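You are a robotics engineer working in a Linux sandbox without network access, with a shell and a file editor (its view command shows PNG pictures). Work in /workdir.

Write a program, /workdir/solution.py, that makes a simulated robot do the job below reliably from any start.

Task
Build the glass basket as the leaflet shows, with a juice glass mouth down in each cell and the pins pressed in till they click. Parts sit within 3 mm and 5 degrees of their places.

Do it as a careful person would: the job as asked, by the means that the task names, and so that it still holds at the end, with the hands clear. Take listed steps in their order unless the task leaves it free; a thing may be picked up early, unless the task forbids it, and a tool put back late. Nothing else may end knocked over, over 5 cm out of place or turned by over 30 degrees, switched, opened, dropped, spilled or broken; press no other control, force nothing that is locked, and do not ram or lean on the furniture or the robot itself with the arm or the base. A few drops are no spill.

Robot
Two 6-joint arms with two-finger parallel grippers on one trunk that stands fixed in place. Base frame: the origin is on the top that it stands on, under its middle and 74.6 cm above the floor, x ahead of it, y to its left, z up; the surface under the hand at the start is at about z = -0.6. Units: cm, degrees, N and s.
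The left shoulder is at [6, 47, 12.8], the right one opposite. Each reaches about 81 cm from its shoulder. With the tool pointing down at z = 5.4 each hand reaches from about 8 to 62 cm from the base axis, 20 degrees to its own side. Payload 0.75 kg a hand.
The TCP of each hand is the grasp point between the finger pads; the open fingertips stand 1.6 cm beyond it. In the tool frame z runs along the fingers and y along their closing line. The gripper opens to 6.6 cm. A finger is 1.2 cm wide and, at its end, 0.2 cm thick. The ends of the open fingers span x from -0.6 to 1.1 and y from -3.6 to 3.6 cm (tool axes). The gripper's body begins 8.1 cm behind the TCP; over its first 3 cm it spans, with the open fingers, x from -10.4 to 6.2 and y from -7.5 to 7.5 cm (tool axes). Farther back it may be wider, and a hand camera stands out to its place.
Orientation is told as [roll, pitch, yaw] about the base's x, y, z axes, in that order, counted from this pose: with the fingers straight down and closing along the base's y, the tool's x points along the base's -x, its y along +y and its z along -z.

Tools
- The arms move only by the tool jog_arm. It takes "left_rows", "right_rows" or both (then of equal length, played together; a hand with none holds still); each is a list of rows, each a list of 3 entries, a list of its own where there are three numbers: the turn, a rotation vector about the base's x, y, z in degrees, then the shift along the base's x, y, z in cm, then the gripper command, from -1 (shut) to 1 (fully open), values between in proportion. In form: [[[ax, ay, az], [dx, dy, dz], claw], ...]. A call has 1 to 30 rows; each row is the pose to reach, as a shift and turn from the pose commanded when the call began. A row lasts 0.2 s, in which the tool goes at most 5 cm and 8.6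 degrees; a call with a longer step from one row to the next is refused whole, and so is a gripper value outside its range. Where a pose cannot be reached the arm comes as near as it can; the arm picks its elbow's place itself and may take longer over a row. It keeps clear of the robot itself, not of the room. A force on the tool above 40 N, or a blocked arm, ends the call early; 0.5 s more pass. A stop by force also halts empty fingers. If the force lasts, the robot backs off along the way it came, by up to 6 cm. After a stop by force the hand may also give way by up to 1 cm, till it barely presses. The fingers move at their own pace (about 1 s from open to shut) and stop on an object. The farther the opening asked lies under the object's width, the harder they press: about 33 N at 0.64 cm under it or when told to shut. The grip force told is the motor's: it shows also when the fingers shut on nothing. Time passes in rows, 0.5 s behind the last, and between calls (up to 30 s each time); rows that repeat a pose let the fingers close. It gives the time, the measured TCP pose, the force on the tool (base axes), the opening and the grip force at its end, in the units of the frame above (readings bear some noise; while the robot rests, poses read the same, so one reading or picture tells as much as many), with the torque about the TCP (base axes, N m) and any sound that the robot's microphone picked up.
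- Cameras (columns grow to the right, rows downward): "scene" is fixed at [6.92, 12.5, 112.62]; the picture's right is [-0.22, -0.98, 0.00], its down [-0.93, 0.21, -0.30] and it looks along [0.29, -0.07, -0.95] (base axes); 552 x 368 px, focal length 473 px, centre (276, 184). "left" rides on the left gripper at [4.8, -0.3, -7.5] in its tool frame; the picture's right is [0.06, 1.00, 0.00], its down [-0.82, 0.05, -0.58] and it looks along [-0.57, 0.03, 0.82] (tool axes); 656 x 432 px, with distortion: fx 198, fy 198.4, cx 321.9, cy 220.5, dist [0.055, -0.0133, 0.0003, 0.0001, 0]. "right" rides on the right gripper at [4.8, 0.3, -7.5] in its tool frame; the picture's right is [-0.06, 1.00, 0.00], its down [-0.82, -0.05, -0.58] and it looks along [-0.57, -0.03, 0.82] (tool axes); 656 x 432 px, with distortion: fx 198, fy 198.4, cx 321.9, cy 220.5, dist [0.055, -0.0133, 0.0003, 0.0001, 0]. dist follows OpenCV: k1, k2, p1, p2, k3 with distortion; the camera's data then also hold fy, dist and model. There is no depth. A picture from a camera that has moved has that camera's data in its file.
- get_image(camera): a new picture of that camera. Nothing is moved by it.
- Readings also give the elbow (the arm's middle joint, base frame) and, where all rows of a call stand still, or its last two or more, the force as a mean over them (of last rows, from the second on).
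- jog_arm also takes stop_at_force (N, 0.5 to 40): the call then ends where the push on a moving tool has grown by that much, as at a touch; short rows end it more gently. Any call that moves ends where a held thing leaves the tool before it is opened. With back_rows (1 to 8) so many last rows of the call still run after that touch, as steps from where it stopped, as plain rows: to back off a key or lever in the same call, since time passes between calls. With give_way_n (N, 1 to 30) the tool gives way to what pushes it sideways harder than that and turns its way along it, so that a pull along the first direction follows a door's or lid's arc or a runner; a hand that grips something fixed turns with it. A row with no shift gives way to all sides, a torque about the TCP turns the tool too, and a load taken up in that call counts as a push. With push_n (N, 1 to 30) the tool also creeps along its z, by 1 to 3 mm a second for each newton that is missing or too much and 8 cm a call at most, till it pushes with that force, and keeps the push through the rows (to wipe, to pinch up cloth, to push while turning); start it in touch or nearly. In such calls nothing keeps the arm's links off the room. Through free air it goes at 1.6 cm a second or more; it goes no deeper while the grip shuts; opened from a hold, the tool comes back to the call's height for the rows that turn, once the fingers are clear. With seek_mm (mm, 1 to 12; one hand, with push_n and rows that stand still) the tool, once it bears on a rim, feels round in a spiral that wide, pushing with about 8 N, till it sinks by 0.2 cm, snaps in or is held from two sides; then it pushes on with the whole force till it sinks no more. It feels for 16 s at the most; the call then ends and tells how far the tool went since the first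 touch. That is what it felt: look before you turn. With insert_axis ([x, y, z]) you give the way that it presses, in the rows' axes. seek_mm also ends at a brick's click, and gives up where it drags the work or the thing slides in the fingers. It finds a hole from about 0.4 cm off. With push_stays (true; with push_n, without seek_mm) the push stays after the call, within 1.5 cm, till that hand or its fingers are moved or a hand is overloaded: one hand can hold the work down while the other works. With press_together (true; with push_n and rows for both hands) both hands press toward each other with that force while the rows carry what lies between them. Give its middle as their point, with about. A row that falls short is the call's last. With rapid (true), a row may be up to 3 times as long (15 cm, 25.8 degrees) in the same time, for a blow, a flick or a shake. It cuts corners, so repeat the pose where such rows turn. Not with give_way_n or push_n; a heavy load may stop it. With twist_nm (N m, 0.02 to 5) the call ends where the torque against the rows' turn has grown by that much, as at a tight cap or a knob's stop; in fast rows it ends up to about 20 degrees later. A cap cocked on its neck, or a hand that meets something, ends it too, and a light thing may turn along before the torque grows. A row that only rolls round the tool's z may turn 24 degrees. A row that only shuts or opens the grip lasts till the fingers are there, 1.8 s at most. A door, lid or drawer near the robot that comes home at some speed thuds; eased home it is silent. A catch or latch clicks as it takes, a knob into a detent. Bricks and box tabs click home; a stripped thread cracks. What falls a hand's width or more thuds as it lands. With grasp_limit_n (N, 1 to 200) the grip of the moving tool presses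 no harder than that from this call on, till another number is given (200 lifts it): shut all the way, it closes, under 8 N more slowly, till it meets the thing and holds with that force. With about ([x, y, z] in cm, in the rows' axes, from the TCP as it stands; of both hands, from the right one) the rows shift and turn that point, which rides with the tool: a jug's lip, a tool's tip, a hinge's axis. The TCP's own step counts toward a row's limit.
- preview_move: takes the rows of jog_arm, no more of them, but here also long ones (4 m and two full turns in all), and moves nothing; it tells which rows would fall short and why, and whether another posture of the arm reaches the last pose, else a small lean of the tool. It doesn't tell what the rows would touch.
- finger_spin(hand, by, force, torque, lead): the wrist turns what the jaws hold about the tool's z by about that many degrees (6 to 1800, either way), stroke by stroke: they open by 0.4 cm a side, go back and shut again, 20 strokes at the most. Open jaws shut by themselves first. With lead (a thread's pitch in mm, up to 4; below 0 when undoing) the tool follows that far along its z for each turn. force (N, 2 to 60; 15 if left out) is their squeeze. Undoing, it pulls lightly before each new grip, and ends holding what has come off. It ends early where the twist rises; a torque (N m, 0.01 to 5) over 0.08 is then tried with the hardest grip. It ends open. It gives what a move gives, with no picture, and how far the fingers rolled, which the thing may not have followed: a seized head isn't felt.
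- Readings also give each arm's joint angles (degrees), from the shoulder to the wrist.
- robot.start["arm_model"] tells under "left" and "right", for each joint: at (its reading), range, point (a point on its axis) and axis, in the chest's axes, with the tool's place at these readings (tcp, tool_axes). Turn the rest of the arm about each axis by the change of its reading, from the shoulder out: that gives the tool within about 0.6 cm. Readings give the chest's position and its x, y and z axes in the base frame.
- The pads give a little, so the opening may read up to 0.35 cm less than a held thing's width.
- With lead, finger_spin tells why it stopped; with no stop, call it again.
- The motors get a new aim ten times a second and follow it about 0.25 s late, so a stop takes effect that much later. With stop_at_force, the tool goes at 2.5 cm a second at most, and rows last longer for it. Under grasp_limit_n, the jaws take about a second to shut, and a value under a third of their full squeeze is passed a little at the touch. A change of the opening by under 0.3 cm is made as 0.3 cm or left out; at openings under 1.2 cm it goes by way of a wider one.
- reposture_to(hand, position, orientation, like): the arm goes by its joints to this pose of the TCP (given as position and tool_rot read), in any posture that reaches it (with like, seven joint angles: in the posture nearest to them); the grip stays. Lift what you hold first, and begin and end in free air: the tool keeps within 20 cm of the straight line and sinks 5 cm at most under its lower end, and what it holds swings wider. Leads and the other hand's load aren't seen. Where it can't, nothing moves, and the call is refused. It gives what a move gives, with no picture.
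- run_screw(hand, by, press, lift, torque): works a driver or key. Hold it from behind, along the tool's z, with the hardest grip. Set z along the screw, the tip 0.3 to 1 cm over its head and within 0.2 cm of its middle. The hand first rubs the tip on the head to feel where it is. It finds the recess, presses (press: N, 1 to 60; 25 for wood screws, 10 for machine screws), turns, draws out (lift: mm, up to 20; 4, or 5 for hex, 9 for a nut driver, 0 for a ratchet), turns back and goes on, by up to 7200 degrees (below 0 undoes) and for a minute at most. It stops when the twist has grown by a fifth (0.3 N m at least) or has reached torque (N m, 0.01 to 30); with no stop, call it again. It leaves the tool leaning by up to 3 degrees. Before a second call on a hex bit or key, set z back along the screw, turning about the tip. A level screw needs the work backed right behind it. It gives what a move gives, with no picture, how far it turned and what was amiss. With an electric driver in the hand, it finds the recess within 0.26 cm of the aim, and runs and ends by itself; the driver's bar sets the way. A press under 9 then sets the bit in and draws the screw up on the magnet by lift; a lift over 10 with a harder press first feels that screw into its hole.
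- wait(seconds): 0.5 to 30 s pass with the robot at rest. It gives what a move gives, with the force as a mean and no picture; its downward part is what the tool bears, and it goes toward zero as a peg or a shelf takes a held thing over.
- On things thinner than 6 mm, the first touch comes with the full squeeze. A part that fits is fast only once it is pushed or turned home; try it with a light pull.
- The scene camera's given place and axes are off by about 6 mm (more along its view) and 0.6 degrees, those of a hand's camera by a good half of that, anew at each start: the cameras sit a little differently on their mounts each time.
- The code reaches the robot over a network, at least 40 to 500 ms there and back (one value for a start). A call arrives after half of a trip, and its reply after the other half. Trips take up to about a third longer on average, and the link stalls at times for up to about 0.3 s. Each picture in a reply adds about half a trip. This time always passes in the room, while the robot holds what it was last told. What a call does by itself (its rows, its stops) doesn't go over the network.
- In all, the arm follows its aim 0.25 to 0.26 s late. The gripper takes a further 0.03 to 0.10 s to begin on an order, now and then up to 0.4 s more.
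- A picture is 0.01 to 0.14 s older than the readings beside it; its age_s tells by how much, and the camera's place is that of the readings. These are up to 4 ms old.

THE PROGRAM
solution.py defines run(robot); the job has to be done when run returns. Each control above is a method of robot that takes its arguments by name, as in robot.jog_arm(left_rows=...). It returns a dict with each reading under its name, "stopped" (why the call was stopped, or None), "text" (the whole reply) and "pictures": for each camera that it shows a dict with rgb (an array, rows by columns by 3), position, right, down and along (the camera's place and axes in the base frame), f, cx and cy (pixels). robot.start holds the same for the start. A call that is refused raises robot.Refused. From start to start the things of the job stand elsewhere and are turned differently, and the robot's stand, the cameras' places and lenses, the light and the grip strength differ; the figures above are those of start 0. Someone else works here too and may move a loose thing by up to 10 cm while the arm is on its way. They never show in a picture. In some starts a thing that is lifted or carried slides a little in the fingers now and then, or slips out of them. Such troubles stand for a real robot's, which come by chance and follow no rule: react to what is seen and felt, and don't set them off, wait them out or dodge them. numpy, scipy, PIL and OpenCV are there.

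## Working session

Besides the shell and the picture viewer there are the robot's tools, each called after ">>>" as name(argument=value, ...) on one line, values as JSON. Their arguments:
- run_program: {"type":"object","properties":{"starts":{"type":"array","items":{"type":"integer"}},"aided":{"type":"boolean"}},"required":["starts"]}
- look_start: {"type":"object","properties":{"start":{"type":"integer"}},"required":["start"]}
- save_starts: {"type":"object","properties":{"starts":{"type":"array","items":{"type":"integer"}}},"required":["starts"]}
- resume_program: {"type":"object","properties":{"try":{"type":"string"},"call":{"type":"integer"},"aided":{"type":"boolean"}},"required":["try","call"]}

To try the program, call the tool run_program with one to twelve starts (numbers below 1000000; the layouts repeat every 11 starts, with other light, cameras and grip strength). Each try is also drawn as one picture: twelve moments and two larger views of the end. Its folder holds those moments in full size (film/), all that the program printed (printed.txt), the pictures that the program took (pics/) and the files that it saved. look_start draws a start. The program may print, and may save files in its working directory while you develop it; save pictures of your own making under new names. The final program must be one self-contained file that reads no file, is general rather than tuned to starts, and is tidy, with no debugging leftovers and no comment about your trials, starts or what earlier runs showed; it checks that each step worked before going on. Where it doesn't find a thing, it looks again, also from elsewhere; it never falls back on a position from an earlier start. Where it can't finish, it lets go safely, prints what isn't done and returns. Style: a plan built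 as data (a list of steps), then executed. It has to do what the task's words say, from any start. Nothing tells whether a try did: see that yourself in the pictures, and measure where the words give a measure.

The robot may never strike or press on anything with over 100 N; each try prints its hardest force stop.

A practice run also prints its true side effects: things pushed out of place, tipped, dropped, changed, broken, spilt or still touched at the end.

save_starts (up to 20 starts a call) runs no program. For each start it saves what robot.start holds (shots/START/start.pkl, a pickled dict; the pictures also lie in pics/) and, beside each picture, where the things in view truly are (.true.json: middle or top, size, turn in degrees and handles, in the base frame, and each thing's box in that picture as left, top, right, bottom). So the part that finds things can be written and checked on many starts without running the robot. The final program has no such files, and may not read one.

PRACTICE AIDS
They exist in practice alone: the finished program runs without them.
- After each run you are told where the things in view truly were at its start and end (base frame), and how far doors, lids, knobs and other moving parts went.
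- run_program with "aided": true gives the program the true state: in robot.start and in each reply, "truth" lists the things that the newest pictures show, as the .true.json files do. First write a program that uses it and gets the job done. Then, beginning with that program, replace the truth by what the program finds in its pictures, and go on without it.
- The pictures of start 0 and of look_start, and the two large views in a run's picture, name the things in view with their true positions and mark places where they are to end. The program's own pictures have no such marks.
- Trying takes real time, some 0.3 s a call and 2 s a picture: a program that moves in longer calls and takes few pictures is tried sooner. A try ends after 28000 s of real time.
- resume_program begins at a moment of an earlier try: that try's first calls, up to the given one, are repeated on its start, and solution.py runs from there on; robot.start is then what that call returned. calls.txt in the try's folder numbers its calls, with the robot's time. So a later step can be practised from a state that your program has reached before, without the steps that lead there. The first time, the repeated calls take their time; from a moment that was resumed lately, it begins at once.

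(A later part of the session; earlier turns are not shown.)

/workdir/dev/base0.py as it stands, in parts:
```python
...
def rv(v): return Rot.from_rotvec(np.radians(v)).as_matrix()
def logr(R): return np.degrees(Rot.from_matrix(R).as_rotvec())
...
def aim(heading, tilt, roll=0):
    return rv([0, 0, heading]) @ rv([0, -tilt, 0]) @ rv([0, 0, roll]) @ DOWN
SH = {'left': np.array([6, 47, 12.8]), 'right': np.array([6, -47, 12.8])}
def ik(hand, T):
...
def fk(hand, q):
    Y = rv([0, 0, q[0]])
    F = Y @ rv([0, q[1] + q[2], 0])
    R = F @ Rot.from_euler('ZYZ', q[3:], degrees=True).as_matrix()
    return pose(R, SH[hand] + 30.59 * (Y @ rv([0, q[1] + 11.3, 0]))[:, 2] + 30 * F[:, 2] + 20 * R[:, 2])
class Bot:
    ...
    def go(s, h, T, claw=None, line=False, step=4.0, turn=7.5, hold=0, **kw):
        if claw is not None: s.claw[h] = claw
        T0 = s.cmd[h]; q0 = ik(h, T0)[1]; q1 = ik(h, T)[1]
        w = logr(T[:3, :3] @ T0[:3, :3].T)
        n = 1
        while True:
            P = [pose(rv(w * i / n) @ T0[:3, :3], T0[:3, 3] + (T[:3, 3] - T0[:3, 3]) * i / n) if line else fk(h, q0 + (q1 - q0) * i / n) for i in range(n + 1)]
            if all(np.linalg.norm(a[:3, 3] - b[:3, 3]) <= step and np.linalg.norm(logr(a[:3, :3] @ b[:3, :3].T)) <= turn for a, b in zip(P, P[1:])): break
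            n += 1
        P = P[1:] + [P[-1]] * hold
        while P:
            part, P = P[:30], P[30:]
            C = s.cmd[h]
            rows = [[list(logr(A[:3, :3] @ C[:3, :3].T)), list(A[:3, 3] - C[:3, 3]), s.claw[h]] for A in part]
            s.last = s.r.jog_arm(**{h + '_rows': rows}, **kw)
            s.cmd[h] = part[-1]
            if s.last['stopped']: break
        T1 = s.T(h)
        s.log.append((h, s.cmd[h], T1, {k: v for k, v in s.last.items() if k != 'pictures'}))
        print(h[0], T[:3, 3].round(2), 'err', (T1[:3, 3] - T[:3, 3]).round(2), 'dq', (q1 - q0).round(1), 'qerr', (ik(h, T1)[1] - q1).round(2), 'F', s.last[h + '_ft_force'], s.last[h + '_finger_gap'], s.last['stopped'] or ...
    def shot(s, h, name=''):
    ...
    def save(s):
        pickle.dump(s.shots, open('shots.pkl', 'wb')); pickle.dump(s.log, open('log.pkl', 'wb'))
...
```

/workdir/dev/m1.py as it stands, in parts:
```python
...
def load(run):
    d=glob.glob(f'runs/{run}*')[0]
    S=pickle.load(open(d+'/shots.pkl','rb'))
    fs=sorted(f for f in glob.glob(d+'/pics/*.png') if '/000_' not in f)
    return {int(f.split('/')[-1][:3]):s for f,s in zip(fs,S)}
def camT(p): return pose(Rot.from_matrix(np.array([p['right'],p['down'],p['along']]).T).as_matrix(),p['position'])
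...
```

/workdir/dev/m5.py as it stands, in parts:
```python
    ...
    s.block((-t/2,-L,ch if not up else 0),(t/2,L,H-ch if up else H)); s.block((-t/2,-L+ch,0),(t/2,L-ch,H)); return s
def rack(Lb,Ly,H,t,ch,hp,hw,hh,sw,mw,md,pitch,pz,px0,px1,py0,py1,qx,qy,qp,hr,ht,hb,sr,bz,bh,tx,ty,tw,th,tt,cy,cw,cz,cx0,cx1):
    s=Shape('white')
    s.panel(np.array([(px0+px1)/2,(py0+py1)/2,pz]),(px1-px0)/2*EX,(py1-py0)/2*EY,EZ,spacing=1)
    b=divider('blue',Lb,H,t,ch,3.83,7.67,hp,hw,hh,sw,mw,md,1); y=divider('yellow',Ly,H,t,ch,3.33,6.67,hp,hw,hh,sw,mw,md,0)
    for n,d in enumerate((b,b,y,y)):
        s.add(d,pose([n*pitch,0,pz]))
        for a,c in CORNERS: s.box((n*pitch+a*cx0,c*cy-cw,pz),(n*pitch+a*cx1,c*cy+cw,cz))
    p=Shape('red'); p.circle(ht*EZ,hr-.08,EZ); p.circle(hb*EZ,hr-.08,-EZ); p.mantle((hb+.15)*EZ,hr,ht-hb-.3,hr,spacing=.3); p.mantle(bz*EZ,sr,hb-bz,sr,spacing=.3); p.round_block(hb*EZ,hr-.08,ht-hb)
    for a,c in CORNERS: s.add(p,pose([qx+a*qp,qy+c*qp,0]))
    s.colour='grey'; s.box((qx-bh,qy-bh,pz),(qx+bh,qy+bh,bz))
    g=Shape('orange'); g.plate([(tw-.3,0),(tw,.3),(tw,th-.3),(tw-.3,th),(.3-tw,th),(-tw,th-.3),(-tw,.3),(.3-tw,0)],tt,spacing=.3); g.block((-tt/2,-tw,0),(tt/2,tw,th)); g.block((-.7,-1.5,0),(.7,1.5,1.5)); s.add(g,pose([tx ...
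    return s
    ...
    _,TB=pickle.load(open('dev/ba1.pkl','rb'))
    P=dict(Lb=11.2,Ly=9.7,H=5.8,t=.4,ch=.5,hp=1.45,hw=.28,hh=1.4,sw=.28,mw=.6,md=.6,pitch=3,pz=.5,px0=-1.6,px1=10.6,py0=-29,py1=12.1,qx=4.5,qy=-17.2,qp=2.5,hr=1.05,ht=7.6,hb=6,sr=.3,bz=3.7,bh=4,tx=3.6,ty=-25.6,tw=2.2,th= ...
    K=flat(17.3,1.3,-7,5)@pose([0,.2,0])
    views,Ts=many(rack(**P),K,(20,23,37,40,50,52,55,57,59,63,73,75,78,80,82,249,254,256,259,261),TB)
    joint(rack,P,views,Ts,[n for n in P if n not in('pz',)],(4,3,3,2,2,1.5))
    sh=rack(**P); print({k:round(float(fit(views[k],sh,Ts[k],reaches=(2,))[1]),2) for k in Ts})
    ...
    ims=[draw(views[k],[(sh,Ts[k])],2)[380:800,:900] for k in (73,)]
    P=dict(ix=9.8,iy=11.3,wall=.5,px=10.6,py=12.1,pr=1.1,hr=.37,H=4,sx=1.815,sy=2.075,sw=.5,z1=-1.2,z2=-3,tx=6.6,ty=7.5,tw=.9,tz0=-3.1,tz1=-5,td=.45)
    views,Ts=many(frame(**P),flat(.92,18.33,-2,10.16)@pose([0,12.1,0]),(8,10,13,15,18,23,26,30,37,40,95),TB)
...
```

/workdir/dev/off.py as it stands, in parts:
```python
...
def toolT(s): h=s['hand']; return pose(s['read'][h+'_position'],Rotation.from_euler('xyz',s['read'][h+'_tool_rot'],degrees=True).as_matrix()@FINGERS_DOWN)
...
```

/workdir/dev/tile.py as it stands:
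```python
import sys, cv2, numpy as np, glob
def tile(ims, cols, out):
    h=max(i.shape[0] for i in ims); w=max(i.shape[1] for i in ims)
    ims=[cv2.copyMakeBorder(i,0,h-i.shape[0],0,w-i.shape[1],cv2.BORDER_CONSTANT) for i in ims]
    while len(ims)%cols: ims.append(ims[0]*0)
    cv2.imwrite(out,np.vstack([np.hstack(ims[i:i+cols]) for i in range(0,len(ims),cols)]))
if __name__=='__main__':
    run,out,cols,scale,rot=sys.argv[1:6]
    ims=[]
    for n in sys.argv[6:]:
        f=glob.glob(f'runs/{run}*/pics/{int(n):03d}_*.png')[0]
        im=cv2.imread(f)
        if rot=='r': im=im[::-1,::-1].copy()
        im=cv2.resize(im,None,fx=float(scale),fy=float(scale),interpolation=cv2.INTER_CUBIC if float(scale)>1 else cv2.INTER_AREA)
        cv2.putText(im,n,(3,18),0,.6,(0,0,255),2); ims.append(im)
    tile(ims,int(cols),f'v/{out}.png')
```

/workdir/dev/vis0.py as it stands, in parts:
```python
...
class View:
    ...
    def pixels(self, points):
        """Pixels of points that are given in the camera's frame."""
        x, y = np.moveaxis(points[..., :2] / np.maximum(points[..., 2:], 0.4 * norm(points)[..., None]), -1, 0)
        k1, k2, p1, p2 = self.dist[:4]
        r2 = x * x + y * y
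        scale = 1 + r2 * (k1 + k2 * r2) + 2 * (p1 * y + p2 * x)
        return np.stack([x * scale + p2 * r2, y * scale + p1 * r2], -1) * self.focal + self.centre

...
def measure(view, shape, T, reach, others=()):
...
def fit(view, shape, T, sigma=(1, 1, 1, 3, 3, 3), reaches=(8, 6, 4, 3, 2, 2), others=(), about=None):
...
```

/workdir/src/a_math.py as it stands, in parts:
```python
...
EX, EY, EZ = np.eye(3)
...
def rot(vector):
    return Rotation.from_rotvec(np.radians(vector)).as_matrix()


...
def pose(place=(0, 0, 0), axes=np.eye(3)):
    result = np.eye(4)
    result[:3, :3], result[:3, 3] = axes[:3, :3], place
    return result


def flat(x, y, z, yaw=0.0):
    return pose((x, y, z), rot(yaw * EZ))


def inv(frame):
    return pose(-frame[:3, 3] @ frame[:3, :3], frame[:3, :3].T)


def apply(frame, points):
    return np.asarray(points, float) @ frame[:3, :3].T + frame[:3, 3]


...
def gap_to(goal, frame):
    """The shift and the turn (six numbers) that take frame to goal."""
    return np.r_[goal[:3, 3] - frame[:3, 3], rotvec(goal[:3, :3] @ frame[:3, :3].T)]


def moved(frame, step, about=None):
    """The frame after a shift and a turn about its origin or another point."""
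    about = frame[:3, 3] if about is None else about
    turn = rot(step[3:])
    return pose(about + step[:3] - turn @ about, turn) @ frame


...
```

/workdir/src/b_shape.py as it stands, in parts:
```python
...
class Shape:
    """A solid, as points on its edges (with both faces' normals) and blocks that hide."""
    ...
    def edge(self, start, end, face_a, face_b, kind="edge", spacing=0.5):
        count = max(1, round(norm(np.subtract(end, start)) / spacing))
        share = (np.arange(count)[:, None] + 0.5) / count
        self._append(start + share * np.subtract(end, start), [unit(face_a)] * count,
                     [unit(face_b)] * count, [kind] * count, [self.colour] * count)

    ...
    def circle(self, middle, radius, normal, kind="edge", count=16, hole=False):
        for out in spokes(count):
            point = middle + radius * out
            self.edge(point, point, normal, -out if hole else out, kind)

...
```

View /workdir/v/a.png

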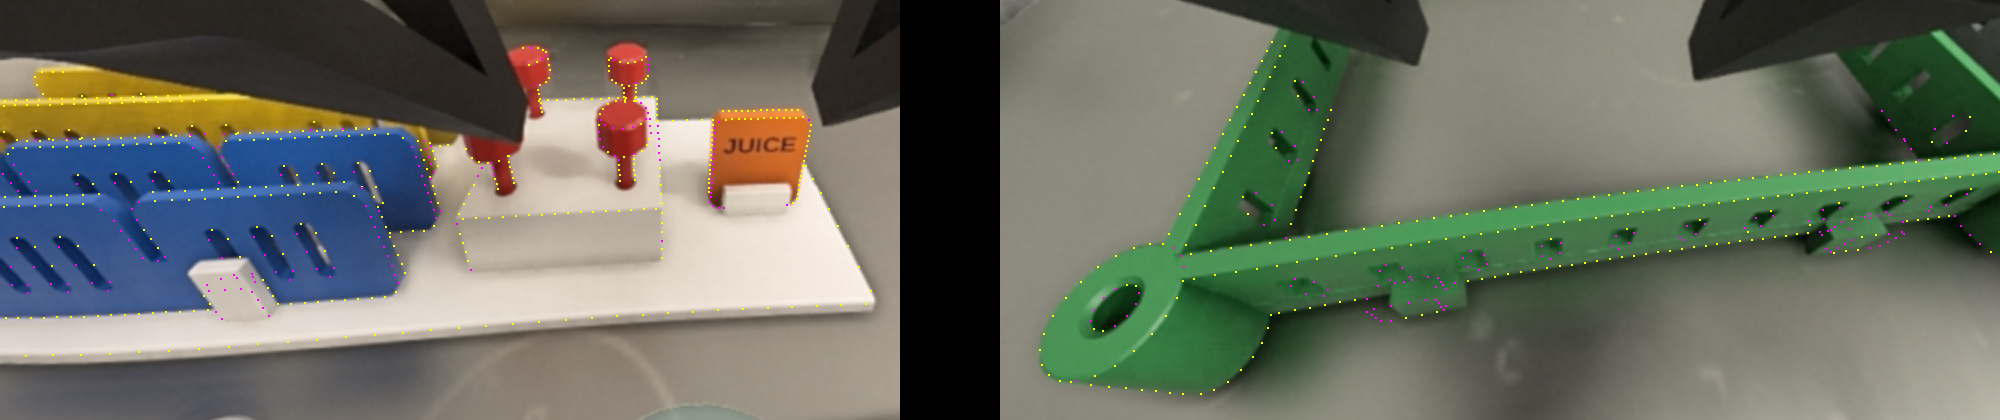

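```bash
cd /workdir; sed -i "s/\[n for n in P if n not in('pz',)\],(4,3,3,2,2,1.5))/[n for n in P if n not in('pz','Lb','Ly','pitch','qp')],(8,6,6,5,4,4,3,3,2)); joint(rack,P,views,Ts,[n for n in P if n not in('pz',)],(2,2,1.5))/; s/ty=7.5,/ty=6.6,/; s/tz1=-5,td=.45/tz1=-4.9,td=.45/; s/th=5,/th=5.4,/; s/ht=7.6,hb=6/ht=7.4,hb=6/; s/cy=6.2/cy=6/" dev/m5.py; python3 dev/m5.py
cat > dev/m6.py <<'E'
from off import *
S=load('005')
ims=[]
for k in (93,97,107,95,100,109):
    im=S[k]['pic']['rgb'][::-1,::-1,::-1]; c=cv2.resize(im[205:275,230:440],None,fx=4,fy=4,interpolation=cv2.INTER_CUBIC); ims.append((255*(c/255.)**.55).astype(np.uint8))
tile([ims[i] for i in (0,3,1,4,2,5)],2,'v/a.png')
E
python3 dev/m6.py
```

```text
median miss 0.251 {'Lb': 11.2, 'Ly': 9.7, 'H': 5.592, 't': 0.421, 'ch': 0.47, 'hp': 1.427, 'hw': 0.27, 'hh': 1.384, 'sw': 0.283, 'mw': 0.674, 'md': 0.651, 'pitch': 3, 'pz': 0.5, 'px0': -1.584, 'px1': 10.351, 'py0': -29.872, 'py1': 11.969, 'qx': 4.443, 'qy': -17.517, 'qp': 2.5, 'hr': 1.033, 'ht': 7.318, 'hb': 5.998, 'sr': 0.325, 'bz': 3.704, 'bh': 3.981, 'tx': 3.485, 'ty': -26.146, 'tw': 2.17, 'th': 5.406, 'tt': 0.6, 'cy': 5.999, 'cw': 0.776, 'cz': 3.27, 'cx0': 0.301, 'cx1': 0.758}
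median miss 0.207 {'Lb': 11.406, 'Ly': 9.88, 'H': 5.682, 't': 0.428, 'ch': 0.485, 'hp': 1.426, 'hw': 0.306, 'hh': 1.416, 'sw': 0.354, 'mw': 0.598, 'md': 0.566, 'pitch': 3.053, 'pz': 0.5, 'px0': -1.628, 'px1': 10.561, 'py0': -30.476, 'py1': 12.17, 'qx': 4.552, 'qy': -17.84, 'qp': 2.593, 'hr': 1.056, 'ht': 7.418, 'hb': 6.077, 'sr': 0.326, 'bz': 3.729, 'bh': 4.068, 'tx': 3.549, 'ty': -26.669, 'tw': 2.217, 'th': 5.499, 'tt': 0.615, 'cy': 6.11, 'cw': 0.791, 'cz': 3.306, 'cx0': 0.304, 'cx1': 0.769}
{20: 0.73, 23: 0.69, 37: 0.74, 40: 0.76, 50: 0.72, 52: 0.66, 55: 0.56, 57: 0.59, 59: 0.46, 63: 0.77, 73: 0.71, 75: 0.51, 78: 0.44, 80: 0.51, 82: 0.66, 249: 0.77, 254: 0.62, 256: 0.46, 259: 0.53, 261: 0.5}
20 [17.346  1.469 -7.144 -0.049 -0.188  5.211]
37 [17.225  1.461 -6.958  0.158 -0.058  5.379]
50 [17.181  1.347 -6.997  0.193 -0.15   5.225]
55 [16.974  1.242 -7.088 -0.056 -0.317  5.164]
254 [17.095  1.83  -6.973 -0.446 -0.056  5.196]
261 [16.984  1.805 -6.974 -0.068 -0.201  5.346]
median miss 0.109 {'ix': 9.826, 'iy': 11.323, 'wall': 0.48, 'px': 10.612, 'py': 12.1, 'pr': 1.11, 'hr': 0.372, 'H': 4.117, 'sx': 1.824, 'sy': 2.072, 'sw': 0.522, 'z1': -1.216, 'z2': -3.117, 'tx': 6.629, 'ty': 6.601, 'tw': 0.896, 'tz0': -3.063, 'tz1': -4.914, 'td': 0.468}
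{8: 0.74, 10: 0.7, 13: 0.65, 15: 0.67, 18: 0.7, 23: 0.7, 26: 0.44, 30: 0.82, 37: 0.69, 40: 0.71, 95: 0.72}
15 [-1.201 30.286 -1.981  0.203 -0.007 10.226]
30 [-1.176 31.605 -2.061 -0.063 -0.117 10.189]
```

View /workdir/v/a.png

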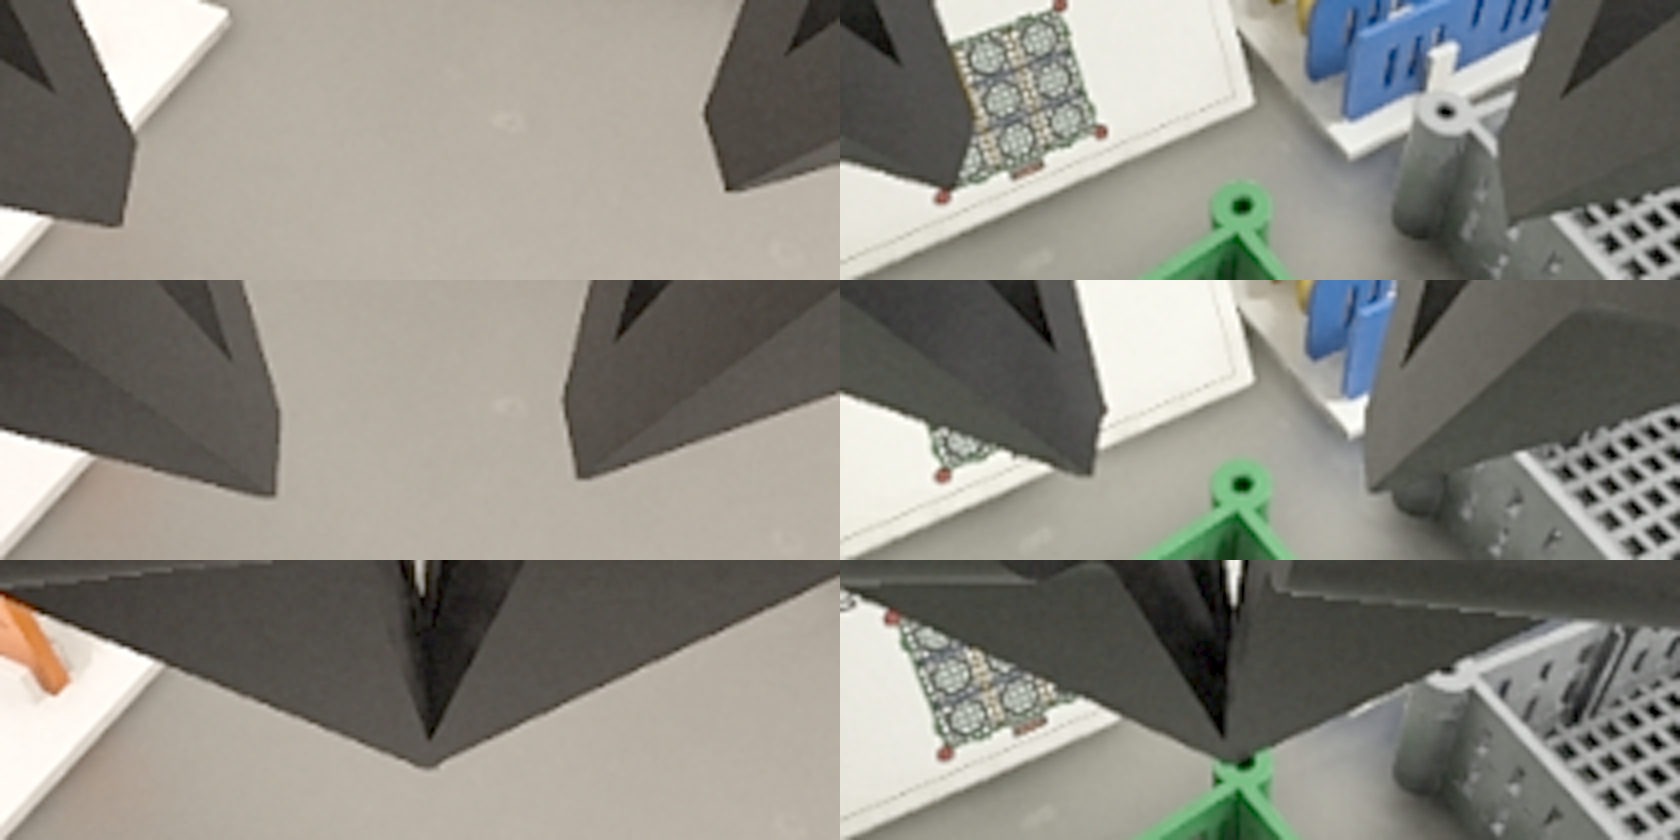

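```bash
cd /workdir; sed -i "s/def rack(Lb,/def rack(cb,cyy,gb,gy,Lb,/; s/3.83,7.67,hp/gb,cb,hp/; s/3.33,6.67,hp/gy,cyy,hp/; s/P=dict(Lb=11.2/P=dict(cb=7.5,cyy=6.5,gb=3.83,gy=3.33,Lb=11.2/; s/if n not in('pz',)\]/if n not in('pz','Lb')]/; s/cz=2.5/cz=3.3/" dev/m5.py; python3 dev/m5.py | sed -n 2,9p
cat > dev/m6.py <<'E'
from off import *
S=load('005')
_cs=colour_score
def colour_score(rgb,c): return -np.log(rgb.max(2)+8)/2 if c=='dark' else _cs(rgb,c)
import off; off.colour_score=colour_score
def fingers(gap,a,b,s1,s2,s3,t):
    s=Shape('dark')
    for k in (1,-1):
        y=k*gap/2
        s.edge((a,y,1.6),(-b,y,1.6),-k*EY,EZ,spacing=.12)
        s.edge((-b,y,1.6),(-b-s1*4,y,1.6-4),-k*EY,(-1,0,s1),spacing=.15)
        d=np.array([s2,k*s3,-1.]); p=np.array([a,y+k*t,1.6]); 
        s.edge(p+.3*d,p+3*d,(1,0,s2),(0,k,s3),spacing=.12)
    return s
data=[]
for grp in ((93,97),(95,100)): data.append([(S[k]['pic'],toolT(S[k]),S[k]['read'][S[k]['hand']+'_finger_gap']) for k in grp])
for i in range(1,11):
    d=pickle.load(open(f'shots/{i}/start.pkl','rb'))
    for h in ('right','left'): data.append([(d['pictures'][h],toolT(dict(hand=h,read=d)),d[h+'_finger_gap'])])
V=[[View(p,None) for p,_,_ in g] for g in data]
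for g in V:
    for v in g: v.clear[:]=1
M0=[inv(camT(g[0][0]))@g[0][1] for g in data]; print(inv(M0[0]),inv(M0[1])[:3,3])
names=['a','b','s1','s2','s3','t']; x=np.r_[.6,.6,.15,.15,.35,.12,np.zeros(6*len(data))]
def TT(x,j): return moved(M0[j],x[6+6*j:12+6*j],np.zeros(3))
for j,g in enumerate(data):
    best=max((fit(V[j][0],fingers(g[0][2],*x[:6]),pose([0,0,z])@M0[j],(.5,.5,.5,.1,.1,.1),(16,12,8,5,3,3),about=np.zeros(3)) for z in (-1.5,-.7,0,.7,1.5)),key=lambda r:r[1])
    x[6+6*j:9+6*j]=best[0][:3,3]-M0[j][:3,3]
for reach in (8,5,3,2,2):
    ms=[[measure(v,fingers(gap,*x[:6]),TT(x,j),reach) for v,(_,_,gap) in zip(V[j],g)] for j,g in enumerate(data)]
    def f(x):
        r=[(x[6:].reshape(-1,6)/[.3,.3,.8,.3,.3,.3]).ravel()*.5]; F={}
        for j,g in enumerate(data):
            for v,(_,_,gap),(i,fd,n,w) in zip(V[j],g,ms[j]):
                if gap not in F: F[gap]=fingers(gap,*x[:6]).points
                r.append(((fd-v.pixels(apply(TT(x,j),F[gap][np.minimum(i,len(F[gap])-1)])))*n).sum(1)*w)
        return np.concatenate(r)
    r=least_squares(f,x,loss='cauchy',f_scale=reach/4,max_nfev=10); x=r.x; print(dict(zip(names,x[:6].round(3).tolist())),np.median(np.abs(r.fun)))
D=x[6:].reshape(-1,6); print(D[:8].round(2),D.mean(0),D.std(0))
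pickle.dump(dict(right=TT(x,0),left=TT(x,1)),open('dev/mount0.pkl','wb'))
E
python3 dev/m6.py
```

```text
median miss 0.202 {'cb': 7.529, 'cyy': 6.534, 'gb': 3.842, 'gy': 3.353, 'Lb': 11.2, 'Ly': 9.699, 'H': 5.583, 't': 0.42, 'ch': 0.478, 'hp': 1.399, 'hw': 0.299, 'hh': 1.392, 'sw': 0.279, 'mw': 0.682, 'md': 0.679, 'pitch': 2.998, 'pz': 0.5, 'px0': -1.599, 'px1': 10.371, 'py0': -29.919, 'py1': 11.955, 'qx': 4.473, 'qy': -17.51, 'qp': 2.546, 'hr': 1.037, 'ht': 7.295, 'hb': 5.978, 'sr': 0.32, 'bz': 3.672, 'bh': 3.995, 'tx': 3.488, 'ty': -26.182, 'tw': 2.178, 'th': 5.398, 'tt': 0.603, 'cy': 5.996, 'cw': 0.777, 'cz': 3.262, 'cx0': 0.299, 'cx1': 0.755}
{20: 0.72, 23: 0.7, 37: 0.74, 40: 0.76, 50: 0.72, 52: 0.67, 55: 0.57, 57: 0.58, 59: 0.47, 63: 0.77, 73: 0.71, 75: 0.51, 78: 0.44, 80: 0.51, 82: 0.66, 249: 0.77, 254: 0.61, 256: 0.46, 259: 0.53, 261: 0.5}
20 [17.001  1.515 -6.668 -0.06  -0.178  5.2  ]
37 [16.991  1.51  -6.66   0.122 -0.072  5.329]
50 [16.998  1.524 -6.618  0.174 -0.171  5.213]
55 [16.981  1.44  -6.757 -0.076 -0.304  5.16 ]
254 [17.032  1.363 -6.559 -0.442 -0.061  5.197]
261 [17.046  1.46  -6.671 -0.075 -0.195  5.336]
[[-0.059 -0.817 -0.573  4.91 ]
 [ 0.998 -0.05  -0.033  0.222]
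 [-0.002 -0.574  0.819 -7.532]
 [ 0.     0.     0.     1.   ]] [ 4.69  -0.132 -7.375]
{'a': 0.554, 'b': 0.587, 's1': 0.154, 's2': 0.177, 's3': 0.36, 't': 0.103} 0.3804014845955738
{'a': 0.553, 'b': 0.587, 's1': 0.154, 's2': 0.177, 's3': 0.361, 't': 0.103} 0.3680229578154741
{'a': 0.553, 'b': 0.587, 's1': 0.154, 's2': 0.177, 's3': 0.361, 't': 0.103} 0.3445867606006188
{'a': 0.553, 'b': 0.587, 's1': 0.154, 's2': 0.177, 's3': 0.361, 't': 0.103} 0.3210792142631308
{'a': 0.553, 'b': 0.587, 's1': 0.154, 's2': 0.177, 's3': 0.361, 't': 0.103} 0.3214084054838413
[[-0.15 -0.39 -1.32  0.   -0.    0.  ]
 [ 0.45 -0.46 -0.27  0.    0.    0.  ]
 [ 0.02 -0.14 -0.01 -0.    0.   -0.  ]
 [ 0.5  -0.5  -0.06 -0.    0.    0.  ]
 [ 0.08 -0.51 -0.4  -0.   -0.    0.  ]
 [ 0.08 -0.38 -0.16 -0.   -0.    0.  ]
 [ 0.03 -0.54 -0.39 -0.    0.   -0.  ]
 [ 0.08 -0.45 -0.26 -0.   -0.    0.  ]] [ 0.094 -0.325 -0.315 -0.    -0.     0.   ] [0.245 0.141 0.432 0.    0.    0.   ]
```

```bash
cd /workdir
python3 - <<'E'
s=open('dev/m6.py').read()
s=s.replace("x=np.r_[.6,.6,","x=np.r_[.85,.35,")
s=s.replace("r=least_squares(f,x,loss='cauchy',f_scale=reach/4,max_nfev=10); x=r.x; print(dict(zip(names,x[:6].round(3).tolist())),np.median(np.abs(r.fun)))",
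"""r=f(x); J=np.stack([(f(x+1e-4*e)-r)/1e-4 for e in np.eye(len(x))],1); dx=0*x
    for _ in range(5):
        w=1/(1+((r+J@dx)/(reach/4))**2); w[:6*len(data)]=1; dx=-np.linalg.solve(J.T@(J*w[:,None]),J.T@(w*r))
    x=x+dx; print(dict(zip(names,x[:6].round(3).tolist())),np.median(np.abs(r)))""")
open('dev/m6.py','w').write(s)
E
python3 dev/m6.py | tail -10
cat > dev/m7.py <<'E'
from off import *
from base0 import ik,fk,SH
S=load('005'); S.update({k+200:v for k,v in load('004').items()})
M=pickle.load(open('dev/mount0.pkl','rb'))
obs=[]
for o,(f,bad) in enumerate((('ba1',(30,45,268,26)),('ba2',(23,37,40,63,249)),('ba3',(26,23,37,40)))):
    for k,T in pickle.load(open(f'dev/{f}.pkl','rb'))[1].items():
        if k not in bad: obs.append((k,o,inv(T)@M[S[k]['hand']]))
obs.sort(key=lambda o:(S[o[0]]['hand'],o[0]))
def model(h,T,c,kind):
    if kind=='tool': return pose(c[6:9])@T@pose(c[:3],rot(c[3:6]))
    q=ik(h,T)[1]; w=T[:3,3]-20*T[:3,2]-SH[h]
    fore=np.sin(np.radians(q[1]+q[2])); reach=np.hypot(w[0],w[1])/50
    F=rot(q[0]*EZ)@rot((q[1]+q[2])*EY); a4=F[:,2]; a5=(F@rot(q[3]*EZ))[:,1]; m=np.cross(T[:3,2],-EZ)
    return pose(c[10:13])@fk(h,q+c[:6]+np.array([0,c[6]*reach,c[7]*fore,c[8]*(m@a4),c[9]*(m@a5),0])*(kind!='joint'))@pose(c[13:16]*(kind=='all'),rot(np.r_[c[16:18],0]*(kind=='all')))
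for kind in ('tool','joint','sag','all'):
    def res(x):
        O=[flat(x[0],x[1],x[9]+7,x[2]),flat(x[3],x[4],x[9]+.33,x[5]),flat(x[6],x[7],x[9]+5,x[8])]; C=dict(left=x[10:28],right=x[28:])
        return np.array([gap_to(O[o]@T,model(S[k]['hand'],toolT(S[k]),C[S[k]['hand']],kind)) for k,o,T in obs])
    r=least_squares(lambda x:np.r_[(res(x)/[.1,.1,.1,.3,.3,.3]).ravel(),x[10:]/np.tile([3]*10+[.1]*3+[1]*3+[3]*2,2)],np.r_[32.5,0,-5,49.5,0,0,33,30,5,-.6,np.zeros(36)])
    print(kind,res(r.x).std(0),r.x[:10].round(2),'\n',r.x[10:].reshape(2,-1).round(2))
for (k,o,T),e in zip(obs,res(r.x)): print(k,o,e.round(1),end=' | ')
E
python3 dev/m7.py
```

```text
{'a': 0.859, 'b': 0.088, 's1': 0.168, 's2': 0.226, 's3': 0.36, 't': 0.219} 0.11463223072282513
{'a': 0.86, 'b': 0.088, 's1': 0.168, 's2': 0.226, 's3': 0.359, 't': 0.218} 0.11026428079198125
[[-0.1  -0.02 -1.04  0.25 -0.17  0.12]
 [ 0.32 -0.1   0.03  0.14  0.64  0.01]
 [ 0.04  0.16  0.25 -0.56  0.05 -0.19]
 [ 0.36 -0.24  0.31 -0.18  0.73  0.61]
 [ 0.09 -0.16 -0.11  0.03  0.11  0.09]
 [ 0.02 -0.03  0.15  0.08  0.27  0.41]
 [ 0.06 -0.17 -0.11  0.09 -0.03 -0.25]
 [ 0.02 -0.07  0.05  0.33  0.25  0.24]] [ 0.078  0.     0.    -0.014  0.105  0.085] [0.18  0.152 0.408 0.26  0.399 0.246]
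tool [0.142 0.113 0.156 1.037 0.89  0.372] [32.66 -0.1  -4.61 49.68 -0.02  0.67 33.53 30.07  5.85 -0.89] 
 [[-0.08  0.    0.09 -0.31 -2.1   4.   -0.21 -0.13  0.16  0.    0.   -0.    0.    0.   -0.   -0.   -0.   -0.  ]
 [-0.07 -0.03  0.31 -0.06  1.27 -0.75  0.21  0.13 -0.16  0.    0.    0.    0.    0.    0.    0.    0.    0.  ]]
joint [0.072 0.048 0.088 0.312 0.278 0.153] [32.6  -1.12 -5.22 49.61 -1.18 -0.04 34.11 29.13  4.96 -0.68] 
 [[-1.03 -0.08 -0.2   0.15 -2.5   3.64  0.    0.   -0.    0.   -0.   -0.02 -0.05 -0.    0.    0.   -0.    0.  ]
 [-0.99  0.01  0.27  0.14  1.35 -1.13  0.    0.   -0.    0.    0.    0.02  0.05  0.    0.    0.    0.    0.  ]]
sag [0.064 0.05  0.089 0.294 0.29  0.145] [32.63 -1.11 -5.22 49.66 -1.17 -0.04 34.15 29.15  4.96 -0.72] 
 [[-1.    0.07 -0.32  0.17 -2.5   3.68 -0.08  0.11 -0.49 -0.35 -0.   -0.01 -0.05  0.   -0.    0.   -0.   -0.  ]
 [-1.    0.31  0.26  0.13  1.43 -1.15 -0.19 -0.08 -0.17 -0.51  0.    0.01  0.05  0.    0.    0.    0.    0.  ]]
all [0.061 0.047 0.08  0.159 0.151 0.118] [32.61 -1.04 -5.09 49.65 -1.08  0.12 34.06 29.2   5.15 -0.7 ] 
 [[-0.82 -0.29 -0.02 -0.31 -2.41  3.84  0.13 -0.09  0.24  0.1  -0.    0.04 -0.02 -0.04 -0.04  0.1  -0.64 -0.14]
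 [-0.89  0.13  0.73  0.17  1.35 -1.19 -0.02 -0.61 -0.33 -0.54  0.   -0.04  0.02 -0.07 -0.02  0.02  0.06  0.25]]
8 2 [-0.1 -0.  -0.   0.2  0.2  0.1] | 10 2 [ 0.   0.  -0.   0.1 -0.1 -0. ] | 13 2 [-0.   0.  -0.  -0.   0.1 -0.1] | 15 0 [ 0. -0. -0. -0. -0. -0.] | 15 2 [ 0.  -0.  -0.  -0.2 -0.  -0. ] | 18 2 [-0.   0.  -0.   0.  -0.2 -0.1] | 20 0 [ 0.   0.1  0.  -0.2 -0.1  0.1] | 20 1 [ 0.  -0.   0.1 -0.1  0.1  0.1] | 23 0 [ 0.   0.   0.1 -0.   0.1 -0. ] | 30 2 [ 0.   0.   0.1 -0.3  0.1  0. ] | 33 0 [-0.1  0.   0.  -0.1 -0.1  0. ] | 35 0 [ 0.1  0.1  0.1 -0.2 -0.2  0.3] | 37 0 [-0.1  0.1 -0.   0.   0.1  0. ] | 40 0 [ 0.   0.  -0.   0.1 -0.  -0.1] | 42 0 [ 0.  -0.   0.1 -0.1  0.1  0. ] | 47 0 [-0.1 -0.   0.1 -0.2 -0.  -0.2] | 50 0 [ 0.  -0.1  0.1  0.1 -0.1 -0.1] | 50 1 [ 0.1 -0.1  0.  -0.1  0.1 -0.1] | 52 1 [ 0.   0.  -0.1 -0.1  0.  -0.1] | 55 0 [-0.1 -0.  -0.1 -0.1 -0.1 -0.2] | 55 1 [ 0.  -0.  -0.   0.   0.2 -0.1] | 57 1 [-0.1  0.  -0.1  0.1  0.3 -0. ] | 59 1 [-0.   0.  -0.1  0.   0.1 -0.1] | 95 2 [ 0.  -0.  -0.   0.2 -0.   0. ] | 73 1 [ 0.1  0.  -0.  -0.  -0.2  0.2] | 75 1 [ 0.   0.1  0.1  0.4  0.1 -0. ] | 78 1 [-0.1  0.  -0.   0.   0.1 -0.1] | 80 1 [ 0.  -0.1 -0.1  0.   0.3 -0.2] | 82 1 [-0.1 -0.  -0.1 -0.1  0.   0. ] | 85 0 [-0.1  0.  -0.1 -0.2 -0.1 -0. ] | 87 0 [-0.  -0.1 -0.1 -0.2 -0.1 -0.1] | 249 0 [-0.1  0.1  0.1  0.1 -0.4 -0.1] | 252 0 [ 0.   0.1 -0.   0.1  0.   0. ] | 254 0 [ 0.1 -0.   0.2 -0.3 -0.1 -0. ] | 254 1 [ 0.  -0.  -0.   0.2 -0.1 -0. ] | 256 1 [ 0.   0.  -0.   0.1  0.2 -0. ] | 259 0 [-0.  -0.   0.2  0.1  0.   0.4] | 259 1 [-0.1  0.1  0.   0.1  0.1  0.2] | 261 0 [ 0.2 -0.1  0.1 -0.3 -0.2 -0. ] | 261 1 [ 0.1 -0.1  0.  -0.2 -0.  -0.2] | 263 0 [-0.  -0.  -0.1 -0.3 -0.2 -0. ] | 266 0 [-0.1 -0.  -0.2 -0.1 -0.3  0. ] | 
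```

```bash
cd /workdir
cat > dev/m8.py <<'E'
import sys,pickle,glob; sys.path.insert(0,'dev')
from base0 import *
def jac(h,q):
    T=fk(h,q); J=[]
    for e in np.eye(6):
        U=fk(h,q+e*.01); J.append(np.r_[(U[:3,3]-T[:3,3])/100,np.radians(logr(U[:3,:3]@T[:3,:3].T))]/np.radians(.01))
    return np.array(J)
if __name__=='__main__':
    L=pickle.load(open(glob.glob(f'runs/{sys.argv[1]}*/log.pkl')[0],'rb'))
    im=np.full((600,1800,3),255,np.uint8)
    for n,(h,C,T,r) in enumerate(L):
        q=ik(h,T)[1]; e=ik(h,C)[1]-q; tau=-jac(h,q)@np.r_[r[h+'_ft_force'],r[h+'_wrist_torque']]
        for j in range(6):
            o=(150+300*j,150+300*(h=='right')); cv2.rectangle(im,(o[0]-50,o[1]-50),(o[0]+50,o[1]+50),(200,200,200)); cv2.drawMarker(im,o,(200,200,200))
            cv2.circle(im,(int(o[0]+50*np.clip(e[j],-2.9,2.9)),int(o[1]-50*tau[j]/[2,2,2,.3,.3,.3][j])),2,(255-255*n//len(L),0,255*n//len(L)),-1)
    cv2.imwrite('v/a.png',im)
E
cat > dev/e3.py <<'E'
def run(robot):
    b = Bot(robot); rng = np.random.default_rng(0)
    for h, A in (('left', pose(aim(-60, 30), [34, 8, 18])), ('right', pose(aim(40, 25), [40, -22, 18]))):
        b.go(h, A); q = ik(h, A)[1]
        for i in range(45):
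            b.go(h, fk(h, q + rng.normal(size=6) * [.7, .7, .9, 1, 1, 1]))
        for i in range(3): b.go(h, b.cmd[h], hold=5)
        for i in range(8):
            b.go(h, fk(h, q + rng.normal(size=6) * [5, 2, 3, 20, 10, 30]))
    b.save()
E
cat dev/base0.py dev/e3.py > solution.py
```

```text
(no output)
```

>>> run_program(starts=[1])

```text
start 1: the program ran to its end; ended at 124 s after 114 calls; force stops 0; side effects: none; picture: runs/006_start1/film.png
truly, at the start (base frame, cm): 
truly, at the end (base frame, cm): glass basket middle [33.8, 5.4, 3.2], turned -80.0 degrees; long divider middle [50.9, 4.3, 3.3], turned -81.0 degrees; short divider middle [56.9, 5.3, 3.3], turned -81.0 degrees; long divider middle [53.9, 4.8, 3.3], turned -81.0 degrees; short divider middle [59.8, 5.8, 3.3], turned -81.0 degrees; juice glass middle [26.6, -18.0, 4.8], turned 102.0 degrees; juice glass middle [28.4, -26.3, 4.8], turned 102.0 degrees; juice glass middle [30.2, -34.6, 4.8], turned 102.0 degrees; juice glass middle [34.9, -16.2, 4.8], turned 102.0 degrees; juice glass middle [39.5, -25.8, 4.8], turned 100.0 degrees; juice glass middle [38.5, -32.8, 4.8], turned 102.0 degrees; juice glass middle [43.2, -14.4, 4.8], turned 102.0 degrees; juice glass middle [45.0, -22.7, 4.8], turned 102.0 degrees; juice glass middle [46.8, -31.0, 4.8], turned 102.0 degrees; basket extender middle [31.5, 38.0, 2.2], turned -94.0 degrees; basket tag middle [58.7, -21.0, 3.2], turned -81.0 degrees
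7  0.5   1.35  0.44 -0.98] F [-2.0, -1.9, -2.2] 6.61  
r [ 39.98 -21.53  18.67] err [ 0.23  0.   -0.67] dq [ 0.4 -0.5  0.4 -0.6  0.5  3.4] qerr [-0.7   0.95  0.05  1.43 -0.34 -1.74] F [4.2, 2.0, -0.4] 6.61  
r [ 39.25 -22.44  16.82] err [ 0.13  0.09 -0.04] dq [-0.8  0.6  2.   0.9  0.9 -2. ] qerr [-0.4   0.4  -0.42  1.02  0.23 -0.71] F [4.7, 2.9, 0.6] 6.61  
r [ 39.78 -22.02  17.5 ] err [-0.08 -0.19 -0.57] dq [ 0.7 -0.4 -0.3 -1.5 -1.8  1.7] qerr [-0.64  0.75 -0.16  1.27  0.99 -1.12] F [3.4, 2.2, -1.0] 6.61  
r [ 39.77 -22.5   17.94] err [-0.25 -0.15 -0.9 ] dq [-0.7 -0.2 -0.9  0.3  2.1 -2.5] qerr [-0.42  0.55  0.81  1.19 -0.05 -0.81] F [1.4, 0.6, -3.6] 6.61  
r [ 40.45 -22.05  18.  ] err [-0.43 -0.33 -0.62] dq [ 0.   0.5 -0.2 -0.1 -2.2  1.7] qerr [-0.63 -0.    0.86  1.61  0.53 -2.  ] F [-1.2, -0.6, -3.0] 6.61  
r [ 40.45 -22.05  18.  ] err [-0.39 -0.3  -0.6 ] dq [0. 0. 0. 0. 0. 0.] qerr [-0.61  0.02  0.82  1.56  0.44 -1.86] F [-1.3, -0.3, -1.8] 6.61  
r [ 40.45 -22.05  18.  ] err [-0.39 -0.3  -0.6 ] dq [0. 0. 0. 0. 0. 0.] qerr [-0.61  0.02  0.82  1.56  0.44 -1.86] F [-1.6, -1.1, -1.5] 6.61  
r [ 40.45 -22.05  18.  ] err [-0.39 -0.3  -0.6 ] dq [0. 0. 0. 0. 0. 0.] qerr [-0.61  0.02  0.82  1.56  0.44 -1.86] F [-0.2, -1.4, -2.0] 6.61  
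r [ 45.34 -26.79  20.18] err [-0.45 -0.02 -0.04] dq [ -5.    1.   -4.5 -10.3   1.2 -38. ] qerr [-0.49 -0.22 -0.09  2.25  1.22 -1.72] F [-5.1, -2.0, -2.5] 6.61  
r [ 47.04 -21.22  24.63] err [ 0.2   0.08 -0.68] dq [  8.4  -1.3   1.5 -19.3 -16.   39.1] qerr [-0.76  1.08 -0.93  3.61  0.74 -3.85] F [6.3, 4.5, 1.1] 6.61  
r [ 36.73 -15.59  25.33] err [ 0.22  0.07 -0.58] dq [-9.  -2.7  2.4 75.9 18.4 21.4] qerr [ 0.18  0.53  0.31 -0.27 -0.84 -0.05] F [4.3, 3.7, 0.4] 6.61  
r [ 41.82 -22.68  19.18] err [-0.29 -0.29 -0.27] dq [  6.8   4.3  -3.3 -54.2  -0.2 -23.4] qerr [-0.8  -0.33  0.67  1.92  0.18 -1.45] F [-5.4, -3.3, -2.0] 6.61  
r [ 47.54 -21.03  25.01] err [ 0.14  0.21 -0.74] dq [ -2.   -2.9   3.3  -6.9 -26.8 -35.3] qerr [-0.54  1.23 -1.    3.93  1.33 -3.85] F [5.7, 4.2, 0.9] 6.61  
r [ 34.15 -23.48  11.78] err [0.12 0.09 0.41] dq [ 3.3  4.4  6.2 17.4 33.2 63.1] qerr [ 0.03 -0.66  0.08 -0.04 -0.54 -0.31] F [1.3, 0.1, 2.6] 6.61  
r [ 46.92 -31.05  23.32] err [-0.26 -0.05 -1.5 ] dq [ -5.8  -6.5  -5.3 -37.2 -12.1  -9. ] qerr [-0.37  0.7   1.26  1.35 -0.6  -1.03] F [0.9, 0.5, -2.3] 6.61  
r [ 38.85 -26.1   15.2 ] err [ 0.03 -0.19  0.44] dq [-3.6  3.5  3.6 42.5  8.4  9. ] qerr [-0.3  -0.88  0.33  0.1  -0.36 -0.95] F [1.5, 0.9, 2.5] 6.61
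```

```bash
cd /workdir; python3 dev/m8.py 006
```

```text
(no output)
```

View /workdir/v/a.png

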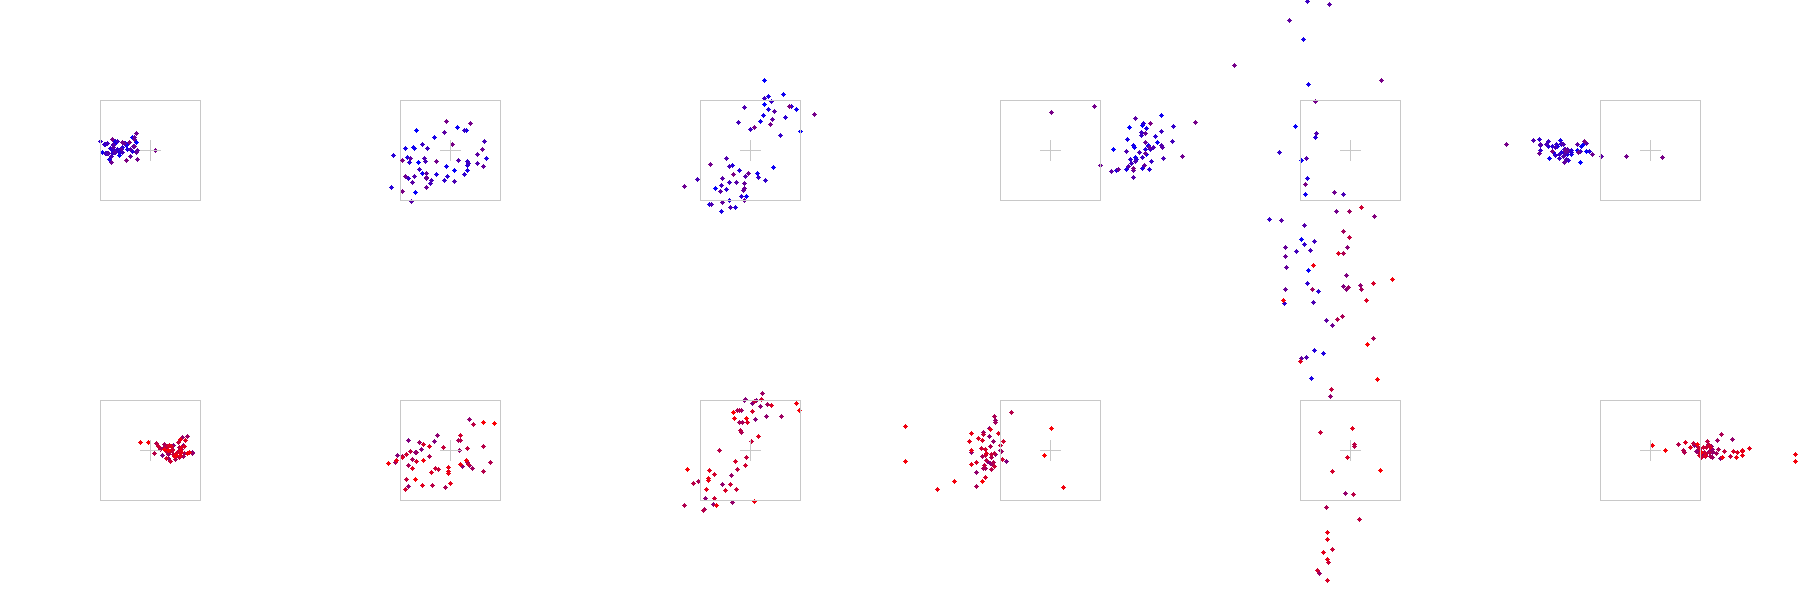

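```bash
cd /workdir; cat > dev/m9.py <<'E'
import sys,pickle,glob; sys.path.insert(0,'dev')
from base0 import *
from scipy.optimize import least_squares
L=pickle.load(open(glob.glob(f'runs/{sys.argv[1]}*/log.pkl')[0],'rb'))
im=np.full((600,1800,3),255,np.uint8)
for row,h in enumerate(SH):
    l=[a for a in L if a[0]==h]; Q=np.array([ik(h,a[2])[1] for a in l]); dQ=np.diff(Q,axis=0)
    def E(x): return np.array([ik(h,pose(np.eye(3),x[:3])@a[1]@pose(rv(x[3:6]),[0,0,0]))[1] for a in l])-Q
    def f(x):
        e=E(x); free=e[1:]+dQ
        return np.r_[(e[1:]-np.clip(free,-x[6:12],x[6:12])).ravel()]
    r=least_squares(f,np.r_[np.zeros(6),np.ones(6)*.4],loss='soft_l1',f_scale=.1); print(h,r.x.round(2),r.fun.reshape(-1,6)[:44].std(0).round(2)); print(r.fun.reshape(-1,6)[-8:].round(2))
    e=E(r.x); free=e[1:]+dQ
    for n in range(len(free)):
        for j in range(6):
            o=(150+300*j,150+300*row); cv2.rectangle(im,(o[0]-50,o[1]-100),(o[0]+50,o[1]+100),(200,200,200)); cv2.drawMarker(im,o,(200,200,200))
            cv2.circle(im,(int(o[0]+50*np.clip(free[n,j],-2.9,2.9)),int(o[1]-100*e[n+1,j])),2,(255,0,0) if n<44 else (0,0,255),-1)
cv2.imwrite('v/a.png',im)
d=pickle.load(open('shots/1/start.pkl','rb')); print(d['left_tool_rot'],d['right_tool_rot'],d['left_position'],d['right_position'])
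E
python3 dev/m9.py 006
```

```text
left [-0.05  0.1   0.14  1.14  0.23 -0.04  0.15  0.77  0.61  0.23  0.24  0.04] [0.17 0.15 0.27 0.2  0.24 0.28]
[[ 0.2  -0.18 -0.64 -1.02  0.65  0.96]
 [-0.07 -0.26  0.1   0.47 -0.   -0.38]
 [ 0.52  0.2   0.04 -1.13 -0.07  1.17]
 [ 0.11 -0.19 -0.57 -0.02  0.33  0.41]
 [-0.18 -0.13 -0.06  1.25 -0.54 -1.12]
 [ 0.24 -0.03  0.02 -1.5   0.98  1.82]
 [ 0.37 -0.36  0.14 -0.37 -0.18  0.74]
 [ 0.04 -0.33  0.02 -0.47 -0.21  0.32]]
right [-0.25 -0.17  0.72 -0.74 -0.86 -0.02  0.15  2.05  0.48  0.16  0.22  0.25] [0.11 0.23 0.24 0.15 0.27 0.19]
[[-0.04 -0.81  0.09 -0.14 -0.33  0.04]
 [ 0.05 -0.11  0.38 -0.78 -0.52  0.75]
 [ 0.03  0.19 -0.32  0.17  0.11  0.29]
 [ 0.17 -2.93  0.   -0.41 -0.2   0.39]
 [ 0.02 -0.01 -0.02  0.21 -0.01  0.03]
 [-0.33 -2.56  0.09  0.29  0.26 -0.25]
 [-0.    0.09 -0.69  0.41  0.57 -0.65]
 [ 0.24 -1.88 -0.24  0.14  0.05  0.4 ]]
[0.9, 0.7, -0.3] [-0.7, 0.8, 0.2] [34.22, 8.34, 24.35] [35.86, -21.29, 22.41]
```

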